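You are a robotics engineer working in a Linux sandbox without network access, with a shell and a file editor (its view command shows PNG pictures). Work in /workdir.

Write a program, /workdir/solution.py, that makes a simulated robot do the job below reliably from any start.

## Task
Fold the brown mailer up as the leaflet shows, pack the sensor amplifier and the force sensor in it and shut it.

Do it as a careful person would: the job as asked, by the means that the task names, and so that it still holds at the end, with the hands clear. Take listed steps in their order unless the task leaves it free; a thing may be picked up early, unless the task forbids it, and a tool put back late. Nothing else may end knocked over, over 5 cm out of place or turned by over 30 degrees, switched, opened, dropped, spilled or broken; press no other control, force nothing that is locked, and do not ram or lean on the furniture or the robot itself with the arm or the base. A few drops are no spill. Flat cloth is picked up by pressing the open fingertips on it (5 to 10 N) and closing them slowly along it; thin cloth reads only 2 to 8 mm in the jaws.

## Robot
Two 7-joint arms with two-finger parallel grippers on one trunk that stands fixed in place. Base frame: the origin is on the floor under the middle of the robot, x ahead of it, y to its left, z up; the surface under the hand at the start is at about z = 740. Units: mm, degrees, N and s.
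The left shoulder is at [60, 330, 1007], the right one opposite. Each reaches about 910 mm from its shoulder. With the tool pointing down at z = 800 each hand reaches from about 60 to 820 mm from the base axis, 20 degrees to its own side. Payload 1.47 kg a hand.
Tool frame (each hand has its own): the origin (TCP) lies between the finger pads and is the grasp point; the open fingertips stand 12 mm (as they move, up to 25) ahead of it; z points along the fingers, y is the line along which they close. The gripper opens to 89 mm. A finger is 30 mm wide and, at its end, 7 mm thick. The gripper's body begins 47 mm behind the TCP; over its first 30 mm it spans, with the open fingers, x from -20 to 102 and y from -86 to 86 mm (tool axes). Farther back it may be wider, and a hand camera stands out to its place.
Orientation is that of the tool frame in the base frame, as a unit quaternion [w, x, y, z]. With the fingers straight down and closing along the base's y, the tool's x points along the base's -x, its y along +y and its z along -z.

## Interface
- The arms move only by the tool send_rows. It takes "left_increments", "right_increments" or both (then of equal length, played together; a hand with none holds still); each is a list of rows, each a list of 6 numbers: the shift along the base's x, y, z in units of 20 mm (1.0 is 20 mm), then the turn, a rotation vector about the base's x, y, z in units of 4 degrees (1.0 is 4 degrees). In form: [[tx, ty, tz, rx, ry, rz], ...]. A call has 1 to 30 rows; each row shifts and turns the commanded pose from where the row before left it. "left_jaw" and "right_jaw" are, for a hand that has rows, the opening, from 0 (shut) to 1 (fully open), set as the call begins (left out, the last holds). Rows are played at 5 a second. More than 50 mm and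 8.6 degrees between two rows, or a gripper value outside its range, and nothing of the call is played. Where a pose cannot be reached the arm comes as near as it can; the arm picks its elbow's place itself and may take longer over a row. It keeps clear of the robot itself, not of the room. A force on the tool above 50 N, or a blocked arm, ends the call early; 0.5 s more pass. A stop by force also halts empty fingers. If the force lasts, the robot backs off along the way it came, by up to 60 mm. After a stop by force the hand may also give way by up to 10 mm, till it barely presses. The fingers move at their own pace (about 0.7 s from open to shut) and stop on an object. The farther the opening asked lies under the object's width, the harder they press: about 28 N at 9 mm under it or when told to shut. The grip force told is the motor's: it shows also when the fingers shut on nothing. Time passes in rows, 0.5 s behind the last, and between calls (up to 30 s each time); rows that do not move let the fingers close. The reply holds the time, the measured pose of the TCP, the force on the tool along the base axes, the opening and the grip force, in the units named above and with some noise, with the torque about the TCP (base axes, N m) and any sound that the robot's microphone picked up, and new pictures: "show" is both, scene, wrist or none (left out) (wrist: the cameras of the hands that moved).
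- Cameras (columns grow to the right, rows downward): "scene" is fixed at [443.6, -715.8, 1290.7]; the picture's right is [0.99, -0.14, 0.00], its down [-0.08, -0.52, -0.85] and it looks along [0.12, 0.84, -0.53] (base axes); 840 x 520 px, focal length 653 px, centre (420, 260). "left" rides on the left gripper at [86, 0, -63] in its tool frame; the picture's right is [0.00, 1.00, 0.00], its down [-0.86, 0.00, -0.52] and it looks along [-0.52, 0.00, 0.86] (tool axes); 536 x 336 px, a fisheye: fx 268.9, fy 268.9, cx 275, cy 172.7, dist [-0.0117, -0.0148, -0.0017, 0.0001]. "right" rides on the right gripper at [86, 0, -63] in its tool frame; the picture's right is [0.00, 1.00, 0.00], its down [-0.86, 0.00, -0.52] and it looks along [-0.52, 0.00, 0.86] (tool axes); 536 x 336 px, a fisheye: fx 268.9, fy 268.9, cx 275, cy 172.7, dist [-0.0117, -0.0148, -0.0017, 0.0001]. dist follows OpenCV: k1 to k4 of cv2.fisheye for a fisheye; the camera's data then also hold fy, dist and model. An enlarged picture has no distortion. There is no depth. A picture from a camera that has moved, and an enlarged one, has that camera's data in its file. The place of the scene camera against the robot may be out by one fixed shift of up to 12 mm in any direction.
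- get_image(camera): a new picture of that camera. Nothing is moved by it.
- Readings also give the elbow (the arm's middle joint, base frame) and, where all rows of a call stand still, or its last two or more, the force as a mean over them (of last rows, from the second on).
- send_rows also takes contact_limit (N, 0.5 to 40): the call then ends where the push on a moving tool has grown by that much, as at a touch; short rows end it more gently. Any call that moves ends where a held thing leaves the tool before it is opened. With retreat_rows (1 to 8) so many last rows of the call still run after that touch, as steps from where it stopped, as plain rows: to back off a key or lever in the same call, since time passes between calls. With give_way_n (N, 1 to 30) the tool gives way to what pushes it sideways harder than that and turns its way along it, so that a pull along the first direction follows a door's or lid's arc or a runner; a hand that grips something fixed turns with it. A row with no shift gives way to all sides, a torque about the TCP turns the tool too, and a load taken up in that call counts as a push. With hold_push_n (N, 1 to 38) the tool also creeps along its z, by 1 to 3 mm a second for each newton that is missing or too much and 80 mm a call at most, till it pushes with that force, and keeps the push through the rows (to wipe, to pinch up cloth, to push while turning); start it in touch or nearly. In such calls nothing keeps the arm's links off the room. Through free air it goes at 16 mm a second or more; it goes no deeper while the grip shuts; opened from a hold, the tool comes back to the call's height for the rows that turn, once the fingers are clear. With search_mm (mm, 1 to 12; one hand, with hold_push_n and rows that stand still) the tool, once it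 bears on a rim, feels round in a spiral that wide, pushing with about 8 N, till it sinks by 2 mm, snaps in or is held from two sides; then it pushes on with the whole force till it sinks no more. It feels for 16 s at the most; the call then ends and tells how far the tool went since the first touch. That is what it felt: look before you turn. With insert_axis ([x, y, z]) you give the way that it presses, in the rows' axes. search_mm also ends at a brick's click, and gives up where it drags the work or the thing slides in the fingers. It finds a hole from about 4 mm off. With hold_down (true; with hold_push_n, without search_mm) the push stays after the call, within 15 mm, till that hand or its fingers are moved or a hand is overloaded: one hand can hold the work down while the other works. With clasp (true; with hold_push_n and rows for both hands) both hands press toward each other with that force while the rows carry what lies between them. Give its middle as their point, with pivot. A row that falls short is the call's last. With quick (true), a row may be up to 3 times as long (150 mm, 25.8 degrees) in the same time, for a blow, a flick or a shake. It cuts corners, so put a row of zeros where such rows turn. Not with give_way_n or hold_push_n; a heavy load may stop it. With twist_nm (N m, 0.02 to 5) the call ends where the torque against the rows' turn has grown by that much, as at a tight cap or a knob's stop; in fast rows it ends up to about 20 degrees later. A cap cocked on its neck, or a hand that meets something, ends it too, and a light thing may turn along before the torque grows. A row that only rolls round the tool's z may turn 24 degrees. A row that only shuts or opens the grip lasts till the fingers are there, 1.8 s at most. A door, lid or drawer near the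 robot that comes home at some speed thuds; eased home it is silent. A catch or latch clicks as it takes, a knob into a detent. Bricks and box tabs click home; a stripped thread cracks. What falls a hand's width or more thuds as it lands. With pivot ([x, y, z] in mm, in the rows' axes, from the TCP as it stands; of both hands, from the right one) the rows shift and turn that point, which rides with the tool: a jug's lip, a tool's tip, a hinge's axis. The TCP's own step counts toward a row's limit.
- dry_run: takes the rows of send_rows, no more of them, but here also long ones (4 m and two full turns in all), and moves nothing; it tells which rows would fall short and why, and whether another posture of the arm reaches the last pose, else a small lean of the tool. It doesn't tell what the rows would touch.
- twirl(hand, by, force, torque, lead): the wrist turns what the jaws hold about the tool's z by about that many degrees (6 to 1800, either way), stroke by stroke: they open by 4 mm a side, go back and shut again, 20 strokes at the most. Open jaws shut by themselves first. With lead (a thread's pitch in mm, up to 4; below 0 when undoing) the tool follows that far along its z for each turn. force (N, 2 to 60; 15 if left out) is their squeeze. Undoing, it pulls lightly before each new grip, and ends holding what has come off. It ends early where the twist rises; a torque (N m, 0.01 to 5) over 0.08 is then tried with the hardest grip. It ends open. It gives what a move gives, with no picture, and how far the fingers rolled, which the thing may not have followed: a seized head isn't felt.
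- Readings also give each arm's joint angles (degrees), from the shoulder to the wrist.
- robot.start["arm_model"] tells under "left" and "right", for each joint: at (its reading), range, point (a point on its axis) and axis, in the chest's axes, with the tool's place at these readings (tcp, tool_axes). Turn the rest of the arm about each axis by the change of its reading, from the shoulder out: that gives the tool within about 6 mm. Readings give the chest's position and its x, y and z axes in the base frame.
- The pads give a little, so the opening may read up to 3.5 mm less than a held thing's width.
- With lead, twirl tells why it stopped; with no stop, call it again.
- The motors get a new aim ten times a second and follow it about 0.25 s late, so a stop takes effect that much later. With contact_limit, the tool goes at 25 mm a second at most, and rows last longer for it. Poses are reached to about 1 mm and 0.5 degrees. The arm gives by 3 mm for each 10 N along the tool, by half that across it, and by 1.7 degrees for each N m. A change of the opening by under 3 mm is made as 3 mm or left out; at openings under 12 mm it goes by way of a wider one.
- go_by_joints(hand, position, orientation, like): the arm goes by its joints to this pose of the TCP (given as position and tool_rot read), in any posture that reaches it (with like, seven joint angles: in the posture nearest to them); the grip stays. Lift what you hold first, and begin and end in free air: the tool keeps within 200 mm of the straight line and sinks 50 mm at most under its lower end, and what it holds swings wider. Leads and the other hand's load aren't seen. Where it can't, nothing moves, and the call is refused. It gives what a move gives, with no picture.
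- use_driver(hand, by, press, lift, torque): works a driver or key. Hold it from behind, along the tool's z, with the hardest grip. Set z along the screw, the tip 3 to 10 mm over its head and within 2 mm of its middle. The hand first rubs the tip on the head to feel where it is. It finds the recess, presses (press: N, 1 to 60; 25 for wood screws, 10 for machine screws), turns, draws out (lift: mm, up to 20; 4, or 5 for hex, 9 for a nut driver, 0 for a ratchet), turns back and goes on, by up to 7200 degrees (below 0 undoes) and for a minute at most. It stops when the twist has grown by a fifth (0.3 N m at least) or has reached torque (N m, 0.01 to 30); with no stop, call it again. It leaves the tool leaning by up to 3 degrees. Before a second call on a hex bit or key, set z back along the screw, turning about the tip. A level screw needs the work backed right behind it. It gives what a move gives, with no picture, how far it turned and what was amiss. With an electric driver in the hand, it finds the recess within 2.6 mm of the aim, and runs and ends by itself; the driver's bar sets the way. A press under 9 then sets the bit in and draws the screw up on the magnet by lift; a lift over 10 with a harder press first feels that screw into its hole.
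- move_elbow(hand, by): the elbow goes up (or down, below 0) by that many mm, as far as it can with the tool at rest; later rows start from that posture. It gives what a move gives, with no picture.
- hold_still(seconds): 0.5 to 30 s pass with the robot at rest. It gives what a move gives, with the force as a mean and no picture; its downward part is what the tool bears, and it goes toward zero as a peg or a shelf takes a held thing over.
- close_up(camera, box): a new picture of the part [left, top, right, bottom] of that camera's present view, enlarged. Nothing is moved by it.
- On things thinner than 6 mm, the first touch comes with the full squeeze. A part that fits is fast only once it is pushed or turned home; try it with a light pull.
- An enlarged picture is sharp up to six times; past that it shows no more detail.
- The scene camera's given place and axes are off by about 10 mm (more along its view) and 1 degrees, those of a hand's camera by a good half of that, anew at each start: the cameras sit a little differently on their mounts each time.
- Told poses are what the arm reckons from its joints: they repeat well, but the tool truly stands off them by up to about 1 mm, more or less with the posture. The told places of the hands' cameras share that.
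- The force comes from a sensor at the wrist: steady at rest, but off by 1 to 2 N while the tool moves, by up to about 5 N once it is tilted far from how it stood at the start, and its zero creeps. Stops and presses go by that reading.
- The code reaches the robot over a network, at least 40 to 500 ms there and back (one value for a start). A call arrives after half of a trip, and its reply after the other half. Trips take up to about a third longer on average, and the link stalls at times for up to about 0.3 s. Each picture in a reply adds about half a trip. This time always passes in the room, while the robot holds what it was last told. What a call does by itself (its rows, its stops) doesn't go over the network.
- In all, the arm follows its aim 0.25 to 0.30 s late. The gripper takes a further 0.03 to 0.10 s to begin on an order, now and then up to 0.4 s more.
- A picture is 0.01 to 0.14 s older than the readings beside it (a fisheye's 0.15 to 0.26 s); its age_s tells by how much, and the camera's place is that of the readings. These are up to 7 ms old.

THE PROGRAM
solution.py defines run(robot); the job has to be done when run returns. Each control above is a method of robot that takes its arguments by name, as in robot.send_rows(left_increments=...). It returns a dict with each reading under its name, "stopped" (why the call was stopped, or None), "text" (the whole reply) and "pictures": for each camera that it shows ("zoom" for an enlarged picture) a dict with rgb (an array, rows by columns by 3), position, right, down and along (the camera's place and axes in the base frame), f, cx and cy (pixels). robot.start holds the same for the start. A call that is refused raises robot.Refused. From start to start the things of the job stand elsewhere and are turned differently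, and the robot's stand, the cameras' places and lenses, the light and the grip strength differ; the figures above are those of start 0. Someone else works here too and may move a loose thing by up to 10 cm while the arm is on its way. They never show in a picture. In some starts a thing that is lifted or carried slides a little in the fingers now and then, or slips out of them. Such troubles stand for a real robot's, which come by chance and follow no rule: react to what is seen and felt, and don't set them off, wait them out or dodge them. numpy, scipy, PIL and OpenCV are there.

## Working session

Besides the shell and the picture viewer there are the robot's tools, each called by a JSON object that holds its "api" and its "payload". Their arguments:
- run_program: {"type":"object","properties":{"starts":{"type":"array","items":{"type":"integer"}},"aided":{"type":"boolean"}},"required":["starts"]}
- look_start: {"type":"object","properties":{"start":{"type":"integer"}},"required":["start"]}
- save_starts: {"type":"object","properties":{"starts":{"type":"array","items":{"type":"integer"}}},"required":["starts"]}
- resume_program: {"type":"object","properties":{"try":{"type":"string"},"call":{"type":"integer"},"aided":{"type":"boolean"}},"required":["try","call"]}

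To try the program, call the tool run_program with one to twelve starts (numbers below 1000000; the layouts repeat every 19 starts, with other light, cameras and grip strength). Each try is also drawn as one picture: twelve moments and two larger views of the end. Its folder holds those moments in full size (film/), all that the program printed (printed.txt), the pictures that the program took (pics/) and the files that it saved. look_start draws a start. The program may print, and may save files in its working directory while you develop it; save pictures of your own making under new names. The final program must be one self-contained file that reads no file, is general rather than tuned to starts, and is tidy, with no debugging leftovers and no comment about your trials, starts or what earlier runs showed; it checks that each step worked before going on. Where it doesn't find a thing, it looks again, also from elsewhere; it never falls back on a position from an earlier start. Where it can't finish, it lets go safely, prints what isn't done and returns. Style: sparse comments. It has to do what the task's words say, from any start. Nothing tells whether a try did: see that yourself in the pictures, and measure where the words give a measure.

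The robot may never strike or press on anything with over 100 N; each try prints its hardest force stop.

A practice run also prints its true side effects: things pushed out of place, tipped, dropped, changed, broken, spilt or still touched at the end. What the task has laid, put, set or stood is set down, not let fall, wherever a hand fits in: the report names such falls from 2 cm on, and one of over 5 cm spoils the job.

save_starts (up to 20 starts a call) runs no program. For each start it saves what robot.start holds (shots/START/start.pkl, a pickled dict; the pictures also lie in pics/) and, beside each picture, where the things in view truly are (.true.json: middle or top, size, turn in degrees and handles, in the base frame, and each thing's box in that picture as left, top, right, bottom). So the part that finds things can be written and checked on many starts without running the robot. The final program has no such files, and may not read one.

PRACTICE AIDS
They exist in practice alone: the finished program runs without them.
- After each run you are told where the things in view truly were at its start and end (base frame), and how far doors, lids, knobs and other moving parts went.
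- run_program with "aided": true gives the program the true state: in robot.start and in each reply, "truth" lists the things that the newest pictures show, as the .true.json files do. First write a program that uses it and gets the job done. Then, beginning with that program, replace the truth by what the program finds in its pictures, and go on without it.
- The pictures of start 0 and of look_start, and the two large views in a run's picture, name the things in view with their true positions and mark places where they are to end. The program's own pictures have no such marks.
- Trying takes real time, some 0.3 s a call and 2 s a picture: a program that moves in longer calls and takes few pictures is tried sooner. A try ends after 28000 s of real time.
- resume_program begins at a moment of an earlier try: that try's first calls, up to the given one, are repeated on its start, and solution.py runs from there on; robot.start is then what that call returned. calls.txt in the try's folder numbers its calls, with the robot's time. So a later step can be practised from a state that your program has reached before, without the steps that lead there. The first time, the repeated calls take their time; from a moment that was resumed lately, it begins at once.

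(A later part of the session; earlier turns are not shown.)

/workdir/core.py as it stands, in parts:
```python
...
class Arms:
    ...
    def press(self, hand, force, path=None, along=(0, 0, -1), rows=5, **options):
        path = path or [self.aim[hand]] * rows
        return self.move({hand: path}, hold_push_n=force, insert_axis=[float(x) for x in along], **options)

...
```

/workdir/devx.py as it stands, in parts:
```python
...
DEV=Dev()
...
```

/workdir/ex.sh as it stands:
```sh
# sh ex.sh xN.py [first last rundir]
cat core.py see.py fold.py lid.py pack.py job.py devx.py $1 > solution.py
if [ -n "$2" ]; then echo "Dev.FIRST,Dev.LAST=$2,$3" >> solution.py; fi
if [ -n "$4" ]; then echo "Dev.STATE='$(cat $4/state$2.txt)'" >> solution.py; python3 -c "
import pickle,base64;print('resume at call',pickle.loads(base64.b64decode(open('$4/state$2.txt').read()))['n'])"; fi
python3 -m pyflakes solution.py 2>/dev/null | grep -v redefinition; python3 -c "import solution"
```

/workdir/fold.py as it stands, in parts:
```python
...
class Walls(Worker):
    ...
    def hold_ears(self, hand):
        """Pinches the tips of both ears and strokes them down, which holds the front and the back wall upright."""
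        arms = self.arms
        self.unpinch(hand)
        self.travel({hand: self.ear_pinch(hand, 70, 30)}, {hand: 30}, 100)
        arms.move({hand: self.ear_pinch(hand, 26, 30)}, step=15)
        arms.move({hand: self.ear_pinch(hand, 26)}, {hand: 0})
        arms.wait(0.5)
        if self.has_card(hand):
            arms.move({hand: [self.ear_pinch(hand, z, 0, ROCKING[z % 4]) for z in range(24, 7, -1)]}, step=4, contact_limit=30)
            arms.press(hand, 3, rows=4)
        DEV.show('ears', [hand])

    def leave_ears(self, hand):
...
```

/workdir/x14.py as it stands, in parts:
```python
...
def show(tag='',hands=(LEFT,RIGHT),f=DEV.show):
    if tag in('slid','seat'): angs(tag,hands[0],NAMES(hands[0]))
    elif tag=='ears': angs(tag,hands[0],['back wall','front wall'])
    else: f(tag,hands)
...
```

```bash
cd /workdir && cat runs/071*/dev.txt | cut -c1-260 | tail -50; cat x14.py x13.py xa.py; cat job.py
```

```text
== 3 <lambda> #243 t425 gap 999 slack 999
#249 [469.7 -54.2  -0.7] err [-0.2  0.5  0.1] q1.05 back 84/84 lid -1/-0
     Lbe 82 Lfe 81 Rbe 81 Rfe 82 Rwing 2 front 87
#252 [469.9 -53.9  -0.7] err [0.  0.8 0.1] q1.06 back 84/84 lid -1/-0
   after [49.7, 43.5, 53.1, 79.0, 87.0, 81.3, 84.0] [ -30.3 -129.8   99.3] F [-0.5 -0.2  0. ] w 19.6 g 0.1 ([470.0, -55.0, 741.0], 0)
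    other folds [('right outer', 77, 48), ('right top', 90, 87), ('right inner', 90, 90), ('back', 80, 80), ('lid', -1, -1)] [54.6 26.4 72.8]
#272 [469.9 -53.7  -0.6] err [-0.   0.9  0.3] q0.73 right outer 48 right top 87/44 right inner 90/53 back 80/79 lid -1/-0
     Rfe 84
   ears [90.3, 91.3] [ 7.9 78.  16.2] F [1.6 1.4 2.7] w 2.0 g 19.5 ([471.0, -54.0, 741.0], 0)
   slid [90.1, 81.8, 98.7, 90.4, 91.3, None, 89.5] [  5.  -76.8  11.1] F [-0.3 -7.  20.1] w 6.4 g 18.5 ([471.0, -52.0, 741.0], 0)
   after [89.6, 80.6, 98.6, None, None, None, 89.4] [ -30.9 -130.6   98.6] F [-0.7 -0.1 -0.3] w 19.6 g 0.1 ([468.0, -54.0, 741.0], 0)
#314 [472.4 -53.4  -1.2] err [ 4.   0.9 -0.1] q0.85 right outer 81/90 right top 90/81 right inner 90/99 back 96 lid -6/0
  #325 heard: click
   seat [90.4, 96.3, 84.1, 90.2, 86.8, 90.1, 90.1] [ -2.2 -66.7  49.2] F [-2.4 -1.8 12.8] w 0.0 g 18.6 ([473.0, -54.0, 741.0], 0)
#331 [471.7 -54.5  -1. ] err [-0.9 -0.5 -0. ] q0.89 right outer 90/90 lid 7
     Rbe 89 Rfe 89 Rinner 84 Rtop 95
#337 [472.1 -55.4  -0.6] err [ 0.  -1.4  0.4] q1.01 back 91/90 lid 1/1
     Router 90
  #355 heard: click
   slid [90.1, 94.8, 85.6, 89.2, 86.9, 89.6, 89.6] [ 5.4 77.3 12.2] F [-1.2  7.7 21.7] w 6.8 g 23.0 ([474.0, -57.0, 741.0], 0)
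   after [89.5, 93.7, None, 89.3, 88.8, None, 89.4] [-31.3 130.   98.4] F [-0.2  0.2  0.2] w 20.4 g 0.0 ([472.0, -54.0, 743.0], 2)
#367 [470.5 -55.2  -1. ] err [-1.5 -0.6 -0.1] q0.99 left outer 88 lid 4/1
     Lfe 89 Ltop 94 back 89 front 89
gap 18.38877623001146 183.08745726204194
The mailer is folded, packed and shut.
def pinch_side(self,hand,*a,f=Walls.pinch_side):
    DEV.count=getattr(DEV,'count',0)+1
    if DEV.count==1:
        arms=self.arms
        for v, z, lean, width in ((37, 46, 16, 50), (42, 30, 8, 43), (50, 18, 2, 33), (58, 13, 0, 24)):
            arms.move({hand: self.fork(hand, (0, v, z), lean, width)}, {hand: width}, step=10)
        arms.move({hand: self.box.pose(hand, (0, 78, 14), turn([0, -10, 0]) @ attitude(0), 12)}, {hand: 12})
        arms.wait(0.5)
        arms.grip(hand,20)
        arms.move({hand: [self.fork(hand, (-3, 78.2, 72), 0, 20, 0), self.beside(hand)]})
    else: f(self,hand,*a)
Walls.pinch_side=pinch_side
NAMES=lambda hand:[hand+' '+n for n in ('outer wall','wall top','inner wall')]+['back wall','front wall',hand+' back ear',hand+' front ear']
def show(tag='',hands=(LEFT,RIGHT),f=DEV.show):
    if tag in('slid','seat'): angs(tag,hands[0],NAMES(hands[0]))
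    elif tag=='ears': angs(tag,hands[0],['back wall','front wall'])
    else: f(tag,hands)
DEV.show=show
def pinch_side(self,hand,*a,f=Walls.pinch_side):
    f(self,hand,*a)
    angs('after',hand,NAMES(hand))
    DEV.c2=getattr(DEV,'c2',0)+1
    if DEV.c2==4: raise SystemExit
Walls.pinch_side=pinch_side
def angs(tag,hand,names,cams=None):
    s=DEV;s.fresh={};want=['brown mailer '+n for n in names]
    for c in cams or (OTHER[hand],'scene',hand):
        s.get_image(camera=c)
        if all(w in s.fresh for w in want): break
    p,R=s.a.pose(hand);w=s.a.width(hand);q=s.box.from_base(p+tip_ahead(w)*R[:,2])
    m=s.fresh.get('brown mailer')
    print('  ',tag,[s.fresh[w]['now'] if w in s.fresh else None for w in want],q,'F',about_z(-s.box.place[2])@s.a.force(hand),'w',w,'g',s.a.reading[hand+'_grasp_force'],m and (m['centre'],m['tilt']))
def run(robot,run=run):
    try: run(robot)
    except SystemExit: pass
NAMES=lambda hand:[hand+' '+n for n in ('outer wall','wall top','inner wall')]+['back wall','front wall',hand+' back ear',hand+' front ear']
def show(tag='',hands=(LEFT,RIGHT),f=DEV.show):
    if tag in('slid','seat'): angs(tag,hands[0],NAMES(hands[0]))
    elif tag=='ears': angs(tag,hands[0],['back wall','front wall'])
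    else: f(tag,hands)
DEV.show=show
def pinch_side(self,hand,*a,f=Walls.pinch_side):
    f(self,hand,*a)
    angs('after',hand,NAMES(hand))
    DEV.c2=getattr(DEV,'c2',0)+1
    if DEV.c2==4: raise SystemExit
Walls.pinch_side=pinch_side
def angs(tag,hand,names,cams=None):
    s=DEV;s.fresh={};want=['brown mailer '+n for n in names]
    for c in cams or (OTHER[hand],'scene',hand):
        s.get_image(camera=c)
        if all(w in s.fresh for w in want): break
    p,R=s.a.pose(hand);w=s.a.width(hand);q=s.box.from_base(p+tip_ahead(w)*R[:,2])
    m=s.fresh.get('brown mailer')
    print('  ',tag,[s.fresh[w]['now'] if w in s.fresh else None for w in want],q,'F',about_z(-s.box.place[2])@s.a.force(hand),'w',w,'g',s.a.reading[hand+'_grasp_force'],m and (m['centre'],m['tilt']))
def run(robot,run=run):
    try: run(robot)
    except SystemExit: pass
def angs(tag,hand,names,cams=None):
    s=DEV;s.fresh={};want=['brown mailer '+n for n in names]
    for c in cams or (OTHER[hand],'scene',hand):
        s.get_image(camera=c)
        if all(w in s.fresh for w in want): break
    p,R=s.a.pose(hand);w=s.a.width(hand);q=s.box.from_base(p+tip_ahead(w)*R[:,2])
    m=s.fresh.get('brown mailer')
    print('  ',tag,[s.fresh[w]['now'] if w in s.fresh else None for w in want],q,'F',about_z(-s.box.place[2])@s.a.force(hand),'w',w,'g',s.a.reading[hand+'_grasp_force'],m and (m['centre'],m['tilt']))
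def run(robot,run=run):
    try: run(robot)
    except SystemExit: pass


WORK = np.array([470.0, -55.0, 0.0])
RESTING = {hand: (np.array([440, 270 * side, 1000.0]), attitude(90 * side)) for hand, side in SIDE.items()}
BLANK = [panel[3] for panel in PANELS.values()]
HANDS_ROOM = strip(-135, 130, -310, 310)
TABLE_LOOKS = [(560, -35, 165, 0, 5, 0, 390), (670, -45, 200, 0, 5, 180, 330)]
SPARE_LOOKS = [(440, -45, 230, 0, 10, 0, 380), (600, -45, 330, 0, 0, 0, 350), (720, -45, 140, 0, 12, 180, 350)]


class Job:
    def __init__(self, robot):
        self.arms, self.box = Arms(robot), Box()
        self.eyes = Eyes(self.arms)
        self.walls, self.packer, self.lid = (kind(self.arms, self.eyes, self.box) for kind in (Walls, Packer, Lid))
        self.items = Item("sensor amplifier", amplifiers, 42, 41, 55), Item("force sensor", force_sensors, 50, 25, 30)
        self.table = None

    def survey(self):
        """Finds the flat blank, the items and the bare table. The blank also shows how the cameras sit."""
        for attempt in range(4):
            views = [view for look in TABLE_LOOKS + SPARE_LOOKS[:attempt] for view in self.eyes.look_at_table(*look)]
            place = search_blank(views)
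            x, y = np.clip(place[:2] + 50 * about_z(place[2])[:2, 0], (450, -130), (570, 80))
            views += self.eyes.look_at_table(x, y, 0, 90, 45, 90, 280) + self.eyes.look_at_table(x, y, 140, 180, 0, 0, 170)
            self.box.place, self.box.folds, share = fit_mailer(views, place, {}, mounts=list(self.eyes.mounts.values()))
            for item in self.items:
                item.spot = item.see(views)
                DEV.item(item)
            DEV.compare(self.box.place, {}, (), share, views)
            if share > 0.5 and all(item.spot is not None for item in self.items):
                self.table = TableMap(views)
                # From here on the mailer is seen from the sides, as in these two pictures.
                for view in views[-4:-2]:
                    view.mount += view.pose_error
                return
        raise Unfinished("the blank and the two items were not all found")

    def packing_place(self):
        """Well on the table, and near its free right side, so that the left forearm has room too."""
        return np.array([np.clip(self.table.front_edge + 62, WORK[0], 510), np.clip(self.table.right_edge + 285, -115, WORK[1]), 0])

    def unwind(self):
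        for hand in sorted(SIDE, key=lambda hand: SIDE[hand] * self.arms.aim[hand][0][1]):
            self.arms.go_by_joints(hand, RESTING[hand])

    def lay_out(self):
        """Slides the blank to where both hands reach it and clears the room around it."""
        for _ in range(10):
            self.unwind()
            self.survey()
            self.walls.travel({hand: raised(self.arms.aim[hand], 100) for hand in SIDE})
            table, place = self.table, self.box.place
            in_place = np.all(np.abs(place - WORK) < (22, 22, 10))
            room = table.clearance([place if in_place else WORK, WORK, self.packing_place()], BLANK + [HANDS_ROOM])
            path = room if in_place else table.clearance(np.linspace(place, WORK, 12), BLANK)
            blank = table.clearance([place], BLANK)

            def hinders(item):
                cell = table.cell(item.spot)
                if in_place:
                    return room[cell] < item.room or self.packer.plan_grasp(item)[2] != PACKING_LEAN
                rides_along = blank[cell] < -8 and np.linalg.norm(item.spot[:2] - place[:2]) > 110 + item.radius
                return path[cell] < item.room and not rides_along

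            in_way = list(filter(hinders, self.items))
            for item in in_way:
                apart = [np.linalg.norm(table.points[..., :2] - other.spot[:2], axis=2) > 120 for other in self.items if other is not item]
                self.packer.park(item, table, (path > item.room + 6) & apart[0], room < item.room + 6)
            if in_way:
                self.walls.travel({hand: raised(self.arms.aim[hand], 100) for hand in SIDE})
            elif in_place:
                return self.unwind()
            else:
                self.walls.drag(WORK)
        raise Unfinished("the blank could not be brought within reach")

    def raise_walls(self):
        walls = self.walls
        for _ in range(3):
            if walls.raise_front(RIGHT) and walls.carry(RIGHT, WORK):
                break
            walls.travel({hand: raised(self.arms.aim[hand], 100) for hand in SIDE})
            self.lay_out()
        else:
            raise Unfinished("the front wall would not come up")
        walls.measure([LEFT], ("front",))
        walls.fold_until("back", 64, lambda: walls.swing(RIGHT), [LEFT], ("lid",))
        walls.fold_until("front", 76, lambda: walls.crease_front(RIGHT), [LEFT], ("back", "lid"))
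        walls.pinch_front(RIGHT)
        walls.carry(RIGHT, self.packing_place())
        walls.measure([LEFT], ("back", "lid"))

    def fold_ears(self):
        walls = self.walls
        for hand in (LEFT, RIGHT):
            walls.pinch_front(OTHER[hand])
            walls.measure([hand], ("back", "lid"))
            walls.fold_until(hand + " back ear", 68, lambda: walls.fold_ear(hand, 1), [hand], ("back", "lid"))
            walls.fold_until(hand + " front ear", 68, lambda: walls.fold_ear(hand, -1), [hand], ("back", "lid"))

    def roll_sides(self):
        walls = self.walls
        walls.fold_until("back", 79, lambda: walls.right_back_wall(RIGHT), [RIGHT], ("lid",))
        for hand in (RIGHT, LEFT):
            walls.pinch_front(OTHER[hand])
            walls.measure([hand], ("back", "lid"))
            walls.roll_side(hand)

    def pack(self):
        first, second = self.items
        self.packer.pack(first, 1)
        self.packer.pack(second, -np.sign(self.box.from_base([*first.spot[:2], 0])[1]))

    def fold_flaps(self):
        lid = self.lid
        lid.fold_until("left wing", 74, lambda: lid.fold_held_wing(LEFT), [LEFT], ("lid",), **HIGH_VIEW)
        lid.fold_until("tuck", 55, lambda: lid.fold_tuck(LEFT), [LEFT], ("lid",), **HIGH_VIEW)
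        lid.fold_until("right wing", 74, lambda: lid.fold_free_wing(RIGHT), list(SIDE), ("lid",), **HIGH_VIEW)

    def shut(self):
        lid = self.lid
        lid.fold_until("lid", 70, lambda: lid.close(RIGHT), list(SIDE), **HIGH_VIEW)
        lid.fold_until("lid", 80, lambda: lid.press_shut(RIGHT), [RIGHT], **LOW_VIEW)

    def stand_clear(self):
        self.lid.travel(RESTING)


def run(robot):
    job = Job(robot)
    DEV.attach(robot, job)
    steps = [
        ("laying the blank out", job.lay_out),
        ("raising the front and back wall", job.raise_walls),
        ("folding the ears in", job.fold_ears),
        ("rolling the side walls over", job.roll_sides),
        ("packing the amplifier and the force sensor", job.pack),
        ("folding the lid's wings and tuck", job.fold_flaps),
        ("shutting the lid", job.shut),
        ("taking the hands clear", job.stand_clear),
    ]
    steps = DEV.steps(steps)
    for index, (_, step) in enumerate(steps):
        try:
            step()
        except (Unfinished, robot.Refused) as reason:
            job.arms.let_go()
            print("Stopped because %s. Not done: %s." % (reason, "; ".join(name for name, _ in steps[index:])))
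            return
    print("The mailer is folded, packed and shut.")
```

```bash
cd /workdir && cat see.py
```

```text
def symmetric(half):
    return half + [(u, -v) for u, v in half[::-1]]


def strip(u0, u1, v0, v1):
    return [(u0, v0), (u1, v0), (u1, v1), (u0, v1)]


def blank_panels():
    """Each panel's parent, a point and the direction of its hinge, and its outline in the flat blank."""
    ear = [(48.2, 78.3), (48.2, 116), (52, 119.7), (86.2, 119.7), (100.7, 95), (101.8, 78.3)]
    wing = [(106, 72.4), (107, 81), (109.6, 87.5), (115.4, 97.3), (122.6, 105.7), (132.3, 114.2), (143, 122.3), (170.6, 122.3), (188.6, 72.4)]
    panels = {
        "base": (None, (0, 0), (0, 0), strip(-46, 46.2, -80.6, 80.6)),
        "front": ("base", (-46, 0), (0, 1), symmetric([(-92.7, 2.4), (-97, 8.8), (-103.3, 11), (-103.3, 78.3), (-46, 78.3)])),
        "back": ("base", (46.2, 0), (0, -1), strip(46.2, 104.2, -78.3, 78.3)),
        "lid": ("back", (104.2, 0), (0, -1), strip(104.2, 194, -72.4, 72.4)),
        "tuck": ("lid", (194, 0), (0, -1), symmetric([(194, 68.7), (220, 68.7), (231, 66.3), (239.5, 60.5), (244.2, 53), (245.8, 44)])),
    }
    for hand, side in SIDE.items():
        for name, parent, hinge, outline in (
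            ("front ear", "front", 78.3, [(-u, v) for u, v in ear]),
            ("back ear", "back", 78.3, ear),
            ("wing", "lid", 72.4, wing),
            ("outer", "base", 80.6, strip(-46.5, 46.5, 80.6, 138.8)),
            ("top", hand + " outer", 138.8, strip(-43.5, 43.5, 138.8, 143.6)),
            ("inner", hand + " top", 143.6, [(-43.3, 143.6), (43.3, 143.6), (40.3, 199.4), (-40.3, 199.4)]),
        ):
            panels[hand + " " + name] = parent, (0, side * hinge), (side, 0), [(u, side * v) for u, v in outline]
    return panels


def border(outline, spacing=4.0):
    """Points along a flat outline, with the outward direction at each."""
    corners = np.array([(u, v, 0.0) for u, v in outline])
    sense = np.sign(np.cross(corners, np.roll(corners, -1, 0))[:, 2].sum())
    points, outward = [], []
    for a, b in zip(corners, np.roll(corners, -1, 0)):
        length = np.linalg.norm(b - a)
        count = max(1, round(length / spacing))
        points += [a + (b - a) * (k + 0.5) / count for k in range(count)]
        outward += [sense * np.cross(b - a, UP) / length] * count
    return np.array(points), np.array(outward)


PANELS = blank_panels()
BORDERS = {name: border(panel[3]) for name, panel in PANELS.items()}
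PANEL_ENDS = np.cumsum([len(points) for points, _ in BORDERS.values()])[:-1]
MOUNT_SPREAD = [0.7, 0.7, 0.7, 5, 5, 8, 0.3]
POSE_SPREAD = [0.1, 0.1, 0.1, 0.6, 0.6, 0.6, 0.01]


def panel_frames(place, folds):
    """The rotation and shift that take each panel from the flat blank to where it is."""
    frames = {None: (about_z(place[2]), np.array([place[0], place[1], TABLE + CARD / 2]))}
    for name, (parent, point, axis, _) in PANELS.items():
        (rot, shift), point = frames[parent], np.array([*point, 0.0])
        own = rot @ turn(np.array([*axis, 0.0]) * folds[name]) if folds.get(name) else rot
        frames[name] = own, shift + rot @ point - own @ point
    return frames


def mailer_rim(place, folds):
    """Rows of (point, outward direction, offset to one face) along the edges of all panels."""
    frames, rows = panel_frames(place, folds), []
    for name, (points, outward) in BORDERS.items():
        rot, shift = frames[name]
        rows.append(np.stack([points @ rot.T + shift, outward @ rot.T, np.tile(rot[:, 2] * CARD / 2, (len(points), 1))], 1))
    return np.vstack(rows)


def brownness(rgb):
    return (rgb[..., 0] - rgb[..., 2]) / (rgb.sum(-1) + 0.1)


def is_card(rgb):
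    return (brownness(rgb) > 0.09) & (rgb[..., 1] > 0.55 * rgb[..., 0]) & (rgb[..., 1] > rgb[..., 2]) & (rgb.sum(-1) > 0.4)


def is_bare(rgb):
    return (np.abs(brownness(rgb)) < 0.07) & (rgb.min(-1) > 0.35)


def is_blue(rgb):
    return (brownness(rgb) < -0.11) & (rgb[..., 2] > 1.2 * rgb[..., 1])


def grid(low, high, cell, height=0.0):
    x, y = np.meshgrid(np.arange(low[0], high[0], cell), np.arange(low[1], high[1], cell), indexing="ij")
    return np.stack([x, y, np.full(x.shape, TABLE + height)], -1)


def fill(shape, polygons):
    mask = np.zeros(shape[:2], np.uint8)
    for polygon in polygons:
        cv2.fillPoly(mask, [np.round(np.asarray(polygon) * 8).astype(np.int32)], 1, shift=3)
    return mask


class View:
    """A hand camera's picture.

    Its told axes, place and focal length are corrected by the camera's mount and by this one pose's error.
    """

    def __init__(self, picture, mount):
        self.picture, self.mount, self.pose_error = picture, mount, np.zeros(7)
        self.axes = np.array([picture[key] for key in ("right", "down", "along")], float)
        rgb = picture["rgb"].astype(np.float32)
        dimmest = np.where(rgb.max(2) < 250, rgb.min(2), 0)
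        self.rgb = rgb / np.median(rgb[dimmest >= np.percentile(dimmest, 90)], axis=0)
        card, grey = is_card(self.rgb).astype(np.uint8), np.log(self.rgb.mean(-1) + 0.05)
        self.evidence = card * 1.0 - is_bare(self.rgb)
        detail = np.abs(cv2.GaussianBlur(grey, None, 0.6) - cv2.GaussianBlur(grey, None, 1.6))
        self.roughness = cv2.blur(detail * cv2.morphologyEx(card, cv2.MORPH_CLOSE, np.ones((5, 5))), (3, 3))

    def project(self, points, nudge=0):
        mount, picture = self.mount + self.pose_error + nudge, self.picture
        x, y, z = np.moveaxis(((points - picture["position"]) @ self.axes.T - mount[3:6]) @ turn(mount[:3]), -1, 0)
        off = np.hypot(x, y) + 1e-9
        angle = np.minimum(np.arctan2(off, z), 1.4)
        scale = angle * np.polyval([*picture["dist"][::-1], 1], angle ** 2) / off * (1 + mount[6] / 100)
        return np.stack([picture["cx"] + picture["f"] * scale * x, picture["cy"] + picture["fy"] * scale * y], -1)

    def colours(self, pixels):
        """White-balanced colours at a two-dimensional array of pixels; black outside the picture."""
        return cv2.remap(self.rgb, pixels.astype(np.float32), None, cv2.INTER_LINEAR)

    def overhead(self, points):
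        return self.colours(self.project(points))

    def cover(self, points):
        return fill(self.rgb.shape, np.split(self.project(points), PANEL_ENDS))

    def edges(self, rim, reach):
        """Finds the edges between card and table near the model's outline.

        Gives the rim's rows that matched, the face that shows at each, the edges' pixels and normals,
        and how many rows could have matched.
        """
        points, outward, thickness = rim.transpose(1, 0, 2)
        pixels = self.project(points)
        tangent = self.project(points + np.cross(outward, thickness)) - pixels
        normal = tangent[:, ::-1] * [1, -1] / (np.linalg.norm(tangent, axis=1, keepdims=True) + 1e-9)
        out, face = (((self.project(points + step) - pixels) * normal).sum(1, keepdims=True) for step in (outward, thickness))
        normal, face = normal * np.sign(out), np.sign(face * out)
        pixels = self.project(points + face * thickness)
        covered = self.cover(points + thickness) | self.cover(points - thickness)
        probes = pixels[:, None] + normal[:, None] * np.array([2.0, 3.5, 5.0])[:, None]
        exposed = cv2.remap(covered, probes.astype(np.float32), None, cv2.INTER_NEAREST, borderValue=1).max(1) == 0
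        steps = np.arange(-reach - 3, reach + 3.1, 0.5)
        rgb = self.colours(pixels[:, None] + normal[:, None] * steps[:, None])
        drop = -ndimage.gaussian_filter1d(rgb[..., 0] - rgb[..., 2], 2.0, axis=1, order=1)[:, 5:-5]
        drop *= is_card(rgb[:, :-10]) & is_bare(rgb[:, 10:])
        at, rows = drop[:, 1:-1].argmax(1) + 1, np.arange(len(rim))
        before, peak, after = (drop[rows, at + k] for k in (-1, 0, 1))
        found = exposed & (peak > 0.006) & (peak >= before) & (peak >= after)
        offset = steps[at + 5] + 0.25 * (after - before) / (2 * peak - before - after + 1e-9)
        unhidden = (is_card(rgb) | is_bare(rgb))[:, [0, -1]].all(1)
        return rows[found], face[found], (pixels + normal * offset[:, None])[found], normal[found], (exposed & unhidden).sum()


def search_blank(views, cell=4.0, half=68):
    """The place at which the flat blank covers the most brown and leaves the least around it."""
    points = grid((200, -550), (900, 450), cell, CARD)
    colours = [view.overhead(points) for view in views]
    evidence = np.mean([is_card(rgb) * 1.0 - is_bare(rgb) for rgb in colours], 0).astype(np.float32)
    found = []
    for angle in range(-180, 180, 4):
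        shape = fill((2 * half + 1,) * 2, [(panel[3] @ about_z(angle)[:2, :2].T)[:, ::-1] / cell + half for panel in PANELS.values()])
        template = (2.0 * shape - cv2.dilate(shape, np.ones((11, 11), np.uint8))).astype(np.float32)
        score = cv2.filter2D(evidence, -1, template, borderType=cv2.BORDER_CONSTANT) / np.abs(template).sum()
        found.append((score.max(), *points[np.unravel_index(score.argmax(), score.shape)][:2], angle))
    return np.array(max(found)[1:])


def coverage(views, points):
    return sum((view.cover(points) * view.evidence).sum() for view in views)


def search_place(views, place, folds):
    """The place near this one at which the model covers the most brown."""
    points = mailer_rim(np.zeros(3), folds)[:, 0]
    for step in (1, 0.3):
        places = place + step * np.mgrid[-4:5, -4:5, -3:4].reshape(3, -1).T * [25, 25, 10]
        place = max(places, key=lambda one: coverage(views, points @ about_z(one[2]).T + [*one[:2], 0]))
    return place


def search_folds(views, place, folds, free):
    for name in free:
        options = {change: {**folds, name: folds.get(name, 0) + change} for change in range(-90, 31, 5)}
        folds = options[max(options, key=lambda change: coverage(views, mailer_rim(place, options[change])[:, 0]) - 5 * abs(change))]
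    return folds


def fold_by_cut_edge(views, place, folds, name):
    """Against other card a flap shows only by the flutes in its cut edge."""
    _, hinge, axis, _ = PANELS[name]
    points = BORDERS[name][0]
    points = points[np.abs(np.cross(points - [*hinge, 0], [*axis, 0])[:, 2]) > 6]

    def score(angle):
        rot, shift = panel_frames(place, {**folds, name: angle})[name]
        edge = points @ rot.T + shift
        edge = edge[None, edge[:, 2] >= min(TABLE + 35, np.median(edge[:, 2]))]
        return sum(cv2.remap(view.roughness, view.project(edge).astype(np.float32), None, cv2.INTER_LINEAR).mean() for view in views)

    return max(range(0, 121, 2), key=score)


def fit_mailer(views, place, folds, free=(), mounts=(), reaches=(16, 8, 4, 3)):
    """Lays the model's outline on the pictures' edges by its place, the free folds and the given mounts.

    Gives the place, the folds and the share of the outline that fits in the worst picture.
    """
    model = np.r_[place, [folds.get(name, 0) for name in free]]
    corrections = [*mounts, *(view.pose_error for view in views)]
    for correction in corrections:
        correction[:] = 0
    expected = np.concatenate([model, *corrections])
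    spread = np.r_[30, 30, 15, [8] * len(free), MOUNT_SPREAD * len(mounts), POSE_SPREAD * len(views)]

    def unpack(values):
        return values[:3], {**folds, **dict(zip(free, values[3:]))}

    def misses(change=0, nudge=0):
        rim = mailer_rim(*unpack(model + change))
        return np.concatenate([((view.project(rim[rows, 0] + face * rim[rows, 2], nudge) - pixels) * normal).sum(1)
                               for view, (rows, face, pixels, normal, _) in zip(views, matches)])

    for reach in reaches:
        matches = [view.edges(mailer_rim(*unpack(model)), reach) for view in views]
        counts = [len(match[0]) for match in matches]
        for _ in range(4):
            miss = misses()
            by_model = np.transpose([misses(change=step) - miss for step in 0.1 * np.eye(len(model))]) / 0.1
            by_camera = np.transpose([misses(nudge=step) - miss for step in 0.1 * np.eye(7)]) / 0.1
            slopes = np.hstack([by_model] + [by_camera * np.repeat([one is view.mount or one is view.pose_error for view in views], counts)[:, None]
                                             for one in corrections])
            weighted = slopes.T / (max(1.0, reach / 3) ** 2 + miss ** 2)
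            pull = weighted @ miss + (np.concatenate([model, *corrections]) - expected) / spread ** 2
            steps = np.linalg.solve(weighted @ slopes + np.diag(spread ** -2.0), pull)
            model -= steps[:len(model)]
            for correction, step in zip(corrections, steps[len(model):].reshape(-1, 7)):
                correction -= step
    fitting = np.split(np.abs(misses()) < 2, np.cumsum(counts)[:-1])
    return (*unpack(model), min((fits.sum() / match[4] for fits, match in zip(fitting, matches) if match[4] >= 30), default=0))


def amplifiers(view, points, cell):
    """Blue blocks of the amplifier's size, as (score, x, y, direction of the long side)."""
    top, foot = view.overhead(points + 17 * UP), view.overhead(points)
    hulls = []
    for rgb in (top, foot):
        mask = cv2.morphologyEx(is_blue(cv2.blur(rgb, (2 * int(1 / cell) + 1,) * 2)).astype(np.uint8), cv2.MORPH_OPEN, np.ones((3, 3), np.uint8))
        mask = cv2.morphologyEx(mask, cv2.MORPH_CLOSE, np.ones((int(8 / cell) | 1,) * 2, np.uint8))
        hulls.append(fill(mask.shape, [cv2.convexHull(contour) for contour in cv2.findContours(mask, cv2.RETR_EXTERNAL, cv2.CHAIN_APPROX_SIMPLE)[0]]))
    found = []
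    for contour in cv2.findContours(hulls[0] & hulls[1], cv2.RETR_EXTERNAL, cv2.CHAIN_APPROX_SIMPLE)[0]:
        corners = cv2.boxPoints(cv2.minAreaRect(contour))[:, ::-1] * cell + points[0, 0, :2]
        short, long = sorted((corners[1] - corners[0], corners[2] - corners[1]), key=np.linalg.norm)
        error = np.hypot(np.linalg.norm(long) + cell - 70, np.linalg.norm(short) + cell - 42)
        if error < 20:
            around = foot[np.abs(np.linalg.norm(points[..., :2] - corners.mean(0), axis=2) - 55) < 6]
            if (is_bare(around) | is_card(around)).mean() > 0.3:
                found.append((1 - error / 30, *corners.mean(0), np.degrees(np.arctan2(long[1], long[0]))))
    return found


def force_sensors(view, points, cell):
    """Pale discs with a ring of six dark holes, as (score, x, y, 0)."""
    rgb = view.overhead(points + 18.5 * UP)
    grey = np.log(rgb.mean(-1) + 0.1)
    holes = cv2.GaussianBlur(grey, None, 4 / cell) - cv2.GaussianBlur(grey, None, 1.3 / cell)
    pale = cv2.blur(((np.abs(brownness(rgb)) < 0.08) & (rgb.min(-1) > 0.25)).astype(np.float32), (int(30 / cell) | 1,) * 2)
    shifts = [np.float32([[1, 0, 19 / cell * cos(angle)], [0, 1, 19 / cell * sin(angle)]]) for angle in range(0, 360, 6)]
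    ring = [cv2.warpAffine(holes, shift, holes.shape[::-1]) for shift in shifts]
    score = np.max([np.min(ring[k::10], 0) - np.max(ring[(k + 5) % 10::10], 0).clip(0) for k in range(10)], 0) * (pale > 0.7)
    peaks = (score == ndimage.maximum_filter(score, int(30 / cell))) & (score > 0.025)
    return [(min(1.0, 8 * score[i, j]), *points[i, j, :2], 0.0) for i, j in np.argwhere(peaks)]


class TableMap:
    """Where the table is bare, on a grid."""

    LOW, HIGH, CELL = (250, -520), (880, 480), 5.0

    def __init__(self, views):
        self.points = grid(self.LOW, self.HIGH, self.CELL)
        bare = seen = 0
        for view in views:
            pixels, ray = view.project(self.points), self.points - view.picture["position"]
            clear_of_fingers = (pixels[..., 1] > 2) & (pixels[..., 1] < 0.66 * len(view.rgb))
            steep = np.linalg.norm(ray[..., :2], axis=2) < -1.3 * ray[..., 2]
            usable = clear_of_fingers & steep & (np.abs(pixels[..., 0] - view.picture["cx"]) < 215)
            bare, seen = bare + (usable & is_bare(view.colours(pixels))), seen + usable
        self.bare = bare > 0.7 * seen
        wide = ndimage.binary_opening(self.bare, np.ones((5, 5)))
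        self.front_edge = self.LOW[0] + self.CELL * np.percentile([*wide.argmax(0)[wide.any(0)], len(wide)], 20)
        self.right_edge = self.LOW[1] + self.CELL * np.percentile([*wide.argmax(1)[wide.any(1)], 0], 35)

    def cell(self, spot):
        return tuple(np.clip(np.round((np.array(spot[:2]) - self.LOW) / self.CELL), 0, np.array(self.bare.shape) - 1).astype(int))

    def clearance(self, places, outlines):
        """The distance from these outlines at all of these places; below zero inside them."""
        polygons = [((outline @ about_z(place[2])[:2, :2].T + place[:2] - self.LOW) / self.CELL)[:, ::-1] for place in places for outline in outlines]
        inside = fill(self.bare.shape, polygons) > 0
        return self.CELL * (ndimage.distance_transform_edt(~inside) - ndimage.distance_transform_edt(inside))


def view_pose(target, rot, distance):
    """The hand's pose from which its camera sees the target, clear of the fingers."""
    return np.array(target, float) - rot @ (LENS + distance * SIGHT), rot


class Eyes:
    def __init__(self, arms):
        self.arms = arms
        self.mounts = {hand: np.zeros(7) for hand in SIDE}

    def look(self, hands):
        self.arms.wait(0.6)
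        return [View(self.arms.robot.get_image(camera=hand)["pictures"][hand], self.mounts[hand]) for hand in hands]

    def look_at_table(self, x, y, spread, yaw, lean, toward, distance):
        """Both hands look at once, to the left and to the right of a place."""
        poses = {hand: view_pose((x, y + side * spread, TABLE), attitude(side * yaw, lean, side * toward), distance) for hand, side in SIDE.items()}
        self.arms.move(poses, {LEFT: FULL, RIGHT: FULL})
        return self.look(SIDE)
```

```bash
cd /workdir && python3 - <<'E'
s=open('fold.py').read()
s=s.replace("""            arms.press(hand, 3, rows=4)
        DEV.show('ears', [hand])""","""            arms.press(hand, 3, rows=4)
            self.box.folds.update(front=90, back=90)
        DEV.show('ears', [hand])""")
open('fold.py','w').write(s)
E
sh ex.sh x14.py 3 3 runs/066_start107; cat core.py
```

```text
resume at call 243
"""Fold the brown mailer, pack the amplifier and the force sensor in it, and shut it."""
from contextlib import suppress

import cv2
import numpy as np
from scipy import ndimage
from scipy.spatial.transform import Rotation

LEFT, RIGHT = "left", "right"
SIDE = {LEFT: 1, RIGHT: -1}
OTHER = {LEFT: RIGHT, RIGHT: LEFT}
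FINGERS_DOWN = np.diag([-1.0, 1.0, -1.0])
UP = np.array([0.0, 0.0, 1.0])
FULL = 89.0
PLATE = 6.5
CARD = 1.9
TABLE = 740.0
POSTURE = [15, -10, -5, 120, 0, 70, -75]
LENS, SIGHT = np.array([86.0, 0.0, -63.0]), np.array([-0.358, 0.0, 0.934])


class Unfinished(Exception):
    pass


class Blocked(Unfinished):
    pass


def sin(deg):
    return np.sin(np.radians(deg))


def cos(deg):
    return np.cos(np.radians(deg))


def turn(vector_deg):
    return Rotation.from_rotvec(vector_deg, degrees=True).as_matrix()


def turn_between(a, b):
    return Rotation.from_matrix(b @ a.T).as_rotvec(degrees=True)


def about_z(deg):
    return turn([0, 0, deg])


def tip_ahead(width):
    """How far the fingertips stand ahead of the TCP at this opening."""
    return np.sqrt(55.0 ** 2 - (width / 2 - 9) ** 2) - 29.8


def tip_reach(rot, direction, width=0.0):
    """How far the fingertips stand out from their middle in that direction."""
    x, y, z = rot.T @ direction
    return 12 * abs(x) + (width / 2 + PLATE) * abs(y) + 4 * (np.hypot(x, z) - z)


def attitude(yaw, lean=0.0, toward=0.0):
    """Fingers down, rolled by yaw, the wrist leaning toward a compass direction."""
    return turn([-lean * sin(toward), lean * cos(toward), 0]) @ about_z(yaw) @ FINGERS_DOWN


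def split_attitude(hand, rot):
    """Yaw (within the wrist's range), lean and its direction; the inverse of attitude."""
    up = -rot[:, 2]
    lean, toward = np.degrees(np.arccos(np.clip(up[2], -1, 1))), np.degrees(np.arctan2(up[1], up[0]))
    flat = rot.T @ attitude(0, lean, toward)
    yaw = np.degrees(np.arctan2(flat[1, 0], flat[0, 0]))
    return SIDE[hand] * ((SIDE[hand] * yaw + 70) % 360 - 70), lean, toward


def blend(hand, a, b, t):
    (ya, la, ta), (yb, lb, tb) = split_attitude(hand, a[1]), split_attitude(hand, b[1])
    lean = (1 - t) * la * np.array([cos(ta), sin(ta)]) + t * lb * np.array([cos(tb), sin(tb)])
    rot = attitude(ya + t * (yb - ya), np.hypot(*lean), np.degrees(np.arctan2(lean[1], lean[0])))
    tip = (1 - t) * (a[0] + 24 * a[1][:, 2]) + t * (b[0] + 24 * b[1][:, 2])
    return tip - 24 * rot[:, 2], rot


def raised(pose, by):
    return pose[0] + by * UP, pose[1]


def spare_reach(hand, pose):
    """How much farther the arm could stretch at this pose."""
    along = pose[1][:, 2]
    wrist = pose[0] - 247 * along - [60, 330 * SIDE[hand], 1007]
    return 640 - np.hypot(wrist @ along, np.linalg.norm(np.cross(wrist, along)) - 76)


def increments(poses):
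    return np.array([np.r_[(b[0] - a[0]) / 20, turn_between(a[1], b[1]) / 4] for a, b in zip(poses, poses[1:])])


class Arms:
    """Turns poses (TCP position, rotation matrix) into rows and keeps track of the commanded poses."""

    def __init__(self, robot):
        self.robot = robot
        self.reading = dict(robot.start)
        self.aim = {hand: self.pose(hand) for hand in SIDE}
        self.clicks = 0

    def note(self, reply):
        self.reading.update(reply)
        self.clicks += any("heard" in line and "click" in line for line in reply["text"].splitlines())

    def pose(self, hand):
        w, x, y, z = self.reading[hand + "_tool_rot"]
        return np.array(self.reading[hand + "_position"], float), Rotation.from_quat([x, y, z, w]).as_matrix()

    def force(self, hand):
        return np.array(self.reading[hand + "_ft_force"], float)

    def width(self, hand):
        return self.reading[hand + "_gripper_width"]

    def shifted(self, hand, by):
        return self.aim[hand][0] + by, self.aim[hand][1]

    def subdivide(self, paths, step):
        poses = {hand: [self.aim[hand]] for hand in paths}
        for i in range(max(map(len, paths.values()))):
            ends = {hand: (poses[hand][-1], path[min(i, len(path) - 1)]) for hand, path in paths.items()}
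            count = 1
            while True:
                legs = {hand: [a] + [blend(hand, a, b, k / count) for k in range(1, count)] + [b] for hand, (a, b) in ends.items()}
                rows = np.vstack([increments(leg) for leg in legs.values()])
                size = (np.linalg.norm(rows.reshape(-1, 2, 3), axis=2) / [step / 20, 2.1]).max()
                if size <= 1.001:
                    break
                count = max(count + 1, int(count * size))
            for hand, leg in legs.items():
                poses[hand] += leg[1:]
        return {hand: path[1:] for hand, path in poses.items()}

    def move(self, paths, jaws=None, step=40.0, **options):
        """Plays the paths of one or both hands together; tells whether they ran to their end."""
        jaws = jaws or {}
        paths = {hand: path if isinstance(path, list) else [path] for hand, path in paths.items()}
        for hand in jaws:
            paths.setdefault(hand, [self.aim[hand]])
        options.update({hand + "_jaw": min(1.0, width / FULL) for hand, width in jaws.items()})
        restarts = 0
        while any(paths.values()):
            paths = self.subdivide(paths, step)
            batch = {hand: path[:30] for hand, path in paths.items()}
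            rows = {hand + "_increments": increments([self.aim[hand]] + part).tolist() for hand, part in batch.items()}
            self.note(self.robot.send_rows(**rows, **options))
            stopped, pushing = self.reading["stopped"], "hold_push_n" in options
            if stopped:
                self.aim.update({hand: self.pose(hand) for hand in batch})
                if "as was asked" in stopped:
                    return False
                # Open fingers that were merely pushed apart also count as having let something go.
                if "left the tool" not in stopped or restarts == 3:
                    raise Blocked("a hand ran into something")
                restarts += 1
                misses = sum(np.linalg.norm([pose[0] - self.aim[hand][0] for pose in part], axis=1) for hand, part in batch.items())
                paths = {hand: path[int(np.argmin(misses)):] for hand, path in paths.items()}
            elif all([self.settle(hand, part[-1], pushing) for hand, part in batch.items()]):
                paths = {hand: path[30:] for hand, path in paths.items()}
            elif restarts >= 2:
                return False
            else:
                restarts += 1
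                paths = {hand: path[len(batch[hand]) - 1:] for hand, path in paths.items()}
        return True

    def settle(self, hand, goal, pushing):
        """Works out the commanded pose after a call; tells whether the hand got to its goal."""
        position, rot = self.pose(hand)
        miss, twist = position - goal[0], turn_between(goal[1], rot)
        give = self.force(hand) * [0.15, 0.15, 0.3]
        if pushing:
            self.aim[hand] = position - give, goal[1]
        elif hand + " hand out of reach" in self.reading["text"] or np.linalg.norm(miss - give) > 12 or np.linalg.norm(twist) > 8:
            self.aim[hand] = position, rot
            return np.linalg.norm(miss) < 2 and np.linalg.norm(twist) < 2
        elif np.linalg.norm(self.force(hand)) < 1.5:
            self.aim[hand] = goal[0] + 0.5 * miss, turn(0.5 * twist) @ goal[1]
        else:
            self.aim[hand] = goal
        return True

    def go_by_joints(self, hand, pose):
        """Goes there in the usual posture, whichever way the wrist was wound."""
        x, y, z, w = Rotation.from_matrix(pose[1]).as_quat()
        try:
            self.note(self.robot.go_by_joints(hand=hand, position=list(pose[0]), orientation=[w, x, y, z], like=POSTURE))
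        except self.robot.Refused:
            self.move({hand: pose})
        else:
            self.aim[hand] = self.pose(hand)

    def wait(self, seconds):
        for done in np.arange(0, seconds, 30):
            self.note(self.robot.hold_still(seconds=float(min(30, seconds - done))))

    def grip(self, hand, width):
        self.move({}, {hand: width})

    def press(self, hand, force, path=None, along=(0, 0, -1), rows=5, **options):
        path = path or [self.aim[hand]] * rows
        return self.move({hand: path}, hold_push_n=force, insert_axis=[float(x) for x in along], **options)

    def let_up(self, hand):
        """Ends a press. Its aim lies some way under the surface, so the hand rises straight."""
        self.move({hand: self.shifted(hand, 26 * UP)}, step=20)
        self.aim[hand] = self.pose(hand)

    def back_off(self, hand, by):
        return self.move({hand: self.shifted(hand, -by * self.aim[hand][1][:, 2])})

    def let_go(self):
        """Sets down what the hands carry, opens them and draws them back and up."""
        for hand in sorted(SIDE, key=lambda hand: -self.pose(hand)[0][2]):
            position, rot = self.aim[hand] = self.pose(hand)
            wide = self.width(hand) > 30
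            with suppress(Blocked):
                if wide and self.reading[hand + "_grasp_force"] > 10:
                    self.move({hand: (np.r_[position[:2], TABLE + 20], rot)}, step=5, contact_limit=4)
                self.grip(hand, FULL if wide else self.width(hand) + 12)
            with suppress(Blocked):
                if self.aim[hand][0][2] < TABLE + 140:
                    self.back_off(hand, 70)
                    self.move({hand: self.shifted(hand, [0, 60 * SIDE[hand], 60])})
```

{"api": "resume_program", "payload": {"try": "066_start107", "call": 243, "aided": true}}

```text
start 107: the program ran to its end; ended at 680 s after 167 calls; force stops 0; side effects: mailer front is still touched; picture: runs/072_start107/film.png
truly, at the start (base frame, mm): brown mailer middle [432.0, -19.0, 741.0], turned -77.0 degrees; sensor amplifier middle [646.0, 254.0, 748.0], turned 34.0 degrees; brown mailer inside top [436.0, -18.0, 742.0], turned -77.0 degrees; force sensor middle [668.0, -140.0, 749.0], turned -80.0 degrees; brown mailer right inner wall middle [471.0, -186.0, 741.0], turned to -0.0 degrees (shut 90.0, open 0.0); brown mailer right wall top middle [464.0, -156.0, 741.0], turned to -0.0 degrees (shut 90.0, open 0.0); brown mailer right front ear middle [383.0, -131.0, 741.0], turned to -0.0 degrees (shut 90.0, open 0.0); brown mailer right outer wall middle [457.0, -126.0, 741.0], turned to -0.0 degrees (shut 90.0, open 0.0); brown mailer left inner wall middle [392.0, 149.0, 741.0], turned to -0.0 degrees (shut 90.0, open 0.0); brown mailer right back ear middle [525.0, -98.0, 741.0], turned to 0.0 degrees (shut 90.0, open 0.0); brown mailer left wall top middle [399.0, 119.0, 741.0], turned to -0.0 degrees (shut 90.0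, open 0.0); brown mailer left back ear middle [481.0, 94.0, 741.0], turned to 0.0 degrees (shut 90.0, open 0.0); brown mailer left lid wing middle [556.0, 107.0, 741.0], turned to 0.0 degrees (shut 90.0, open 0.0); brown mailer front wall middle [359.0, -36.0, 741.0], turned to 0.0 degrees (shut 90.0, open 0.0); brown mailer left outer wall middle [407.0, 88.0, 741.0], turned to -0.0 degrees (shut 90.0, open 0.0); end cap middle [573.0, 450.0, 747.0], turned -90.0 degrees
truly, at the end (base frame, mm): brown mailer middle [466.0, -55.0, 742.0], turned -91.0 degrees; sensor amplifier middle [441.0, 320.0, 748.0], turned 0.0 degrees; brown mailer inside top [470.0, -55.0, 743.0], turned -91.0 degrees; force sensor middle [683.0, -165.0, 749.0], turned -97.0 degrees; brown mailer right front ear middle [437.0, -133.0, 769.0], turned to 89.4 degrees (shut 90.0, open 0.0); brown mailer right wall top middle [463.0, -133.0, 800.0], turned to 94.7 degrees (shut 90.0, open 0.0); brown mailer front wall middle [418.0, -54.0, 770.0], turned to 88.8 degrees (shut 90.0, open 0.0); brown mailer right inner wall middle [464.0, -131.0, 772.0], turned to 84.5 degrees (shut 90.0, open 0.0); brown mailer right outer wall middle [464.0, -136.0, 771.0], turned to 89.5 degrees (shut 90.0, open 0.0); brown mailer right back ear middle [491.0, -134.0, 770.0], turned to 89.4 degrees (shut 90.0, open 0.0); brown mailer left wall top middle [465.0, 24.0, 800.0], turned to 92.1 degrees (shut 90.0, open 0.0); brown mailer left lid wing middle [511.0, 39.0, 847.0], turned to 0.0 degrees (shut 90.0, open 0.0); brown mailer left front ear middle [439.0, 24.0, 769.0], turned to 89.4 degrees (shut 90.0, open 0.0); brown mailer back wall middle [511.0, -55.0, 773.0], turned to 89.2 degrees (shut 90.0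, open 0.0); brown mailer left outer wall middle [466.0, 26.0, 771.0], turned to 89.5 degrees (shut 90.0, open 0.0); brown mailer left inner wall middle [466.0, 21.0, 772.0], turned to 87.1 degrees (shut 90.0, open 0.0)
truly, parts that move: brown mailer right inner wall turns from 90 (shut) to 0 (open) degrees: -0 at the start, -0 to 113 on the way, 84.5 at the end; brown mailer right wall top turns from 90 (shut) to 0 (open) degrees: -0 at the start, -0 to 96.2 on the way, 94.7 at the end; brown mailer right front ear turns from 90 (shut) to 0 (open) degrees: -0 at the start, -0 to 90.1 on the way, 89.4 at the end; brown mailer right outer wall turns from 90 (shut) to 0 (open) degrees: -0 at the start, -0 to 90.4 on the way, 89.5 at the end; brown mailer left inner wall turns from 90 (shut) to 0 (open) degrees: -0 at the start, -0 to 106.9 on the way, 87.1 at the end; brown mailer right back ear turns from 90 (shut) to 0 (open) degrees: 0 at the start, 0 to 91.2 on the way, 89.4 at the end; brown mailer left wall top turns from 90 (shut) to 0 (open) degrees: -0 at the start, -0 to 103.5 on the way, 92.1 at the end; brown mailer left back ear turns from 90 (shut) to 0 (open) degrees: 0 at the start, 0 to 91.5 on the way, 89.7 at the end
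```

```bash
cd /workdir; cat runs/072*/dev.txt | cut -c1-220; cat runs/072*/printed.txt | tail -5
```

```text
== 3 roll_sides #243 t425 gap 999 slack 999
#249 [469.8 -54.2  -0.8] err [-0.1  0.5  0.1] q1.05 back 84/84 lid -1/-0
     Lbe 82 Lfe 81 Rbe 81 Rfe 82 Rwing 2 front 87
#252 [469.4 -53.3  -0.7] err [-0.5  1.4  0.2] q1.07 back 84/84 lid -1/-0
  #264 row 1 (right hand): the held thing left the tool
  #266 row 1 (right hand): the held thing left the tool
  #267 row 1 (right hand): the held thing left the tool
   after [49.2, 46.0, 56.0, 79.5, 86.8, 81.3, 83.8] [ -29.6 -129.9   99.4] F [-0.4 -0.1 -0.1] w 20.4 g 0.1 ([470.0, -55.0, 741.0], 0)
    other folds [('right outer', 89, 50), ('right top', 90, 14), ('right inner', 90, 85), ('back', 80, 81), ('lid', -2, -2)] [52.6 22.3 98.7]
#275 [469.8 -54.   -0.6] err [-0.1  0.7  0.2] q0.99 right outer 50 right top 14/46 right inner 85/56 back 81/80 lid -2/-0
     Rfe 84
   ears [89.0, 91.3] [ 7.5 79.3 16.6] F [1.2 0.5 2.5] w 2.0 g 19.5 ([470.0, -54.0, 741.0], 0)
   slid [90.0, 69.6, 110.6, 89.6, 91.4, 89.5, 89.5] [  3.  -77.3   8.7] F [-1.1 -4.3 14.1] w 6.4 g 17.4 ([471.0, -53.0, 741.0], 0)
   after [51.2, 44.8, 68.0, None, None, 81.9, 82.6] [ -29.5 -129.3   97.9] F [-1.1 -0.4 -0.2] w 19.6 g 0.1 ([470.0, -54.0, 741.0], 0)
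    other folds [('right outer', 96, 51), ('right top', 90, 88), ('right inner', 90, 91), ('back', 80, 80), ('lid', 5, 4)] [63.8 25.7 78.3]
#315 [465.1 -53.5  -0.2] err [-4.9  0.5 -0.2] q0.78 right outer 51/51 right top 88/45 right inner 91/68 back 80 lid 4
   ears [90.4, 91.4] [ 8.2 77.4 15.9] F [1.5 0.6 3.4] w 2.0 g 19.6 ([466.0, -54.0, 741.0], 0)
   slid [90.1, 78.8, 101.5, 90.5, 91.3, None, 89.5] [  4.6 -76.9  12.2] F [-1.3 -6.6 22.3] w 6.4 g 22.8 ([467.0, -52.0, 741.0], 0)
   after [89.6, 77.8, 101.3, None, None, None, 89.4] [ -30.8 -129.9   97.5] F [-0.5 -0.5  0.1] w 20.4 g 0.0 ([465.0, -54.0, 741.0], 0)
#360 [465.5 -52.9  -0.3] err [ 0.9  1.1 -0.2] q1.00 right outer 86/90 right top 90/78 right inner 90/101 back 93 lid -2/0
  #371 heard: click
   seat [90.4, 96.2, 84.2, 88.9, 86.6, 90.0, 90.1] [ -2.7 -66.2  48.8] F [-1.9 -2.5 14.2] w 0.0 g 16.8 ([466.0, -54.0, 741.0], 0)
#377 [464.8 -54.   -0.5] err [-0.9 -0.  -0.3] q1.00 right outer 90/90 lid 1
     Rbe 89 Rfe 89 Rinner 84 Rtop 95
#383 [465.4 -55.4  -0.4] err [ 0.4 -1.1  0.4] q1.02 back 90/89 lid 0/0
     Router 90
  #401 heard: click
   slid [90.2, 93.3, 87.2, 89.0, 87.4, 89.7, 89.7] [ 5.5 77.2 11.5] F [-0.3  8.  21.1] w 6.8 g 23.4 ([466.0, -57.0, 741.0], 0)
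   after [89.5, 92.1, 87.1, 89.2, 88.8, None, 89.4] [-31.5 130.4  97.6] F [-0.7  0.1 -0.1] w 20.4 g 0.0 ([466.0, -55.0, 742.0], 2)
```

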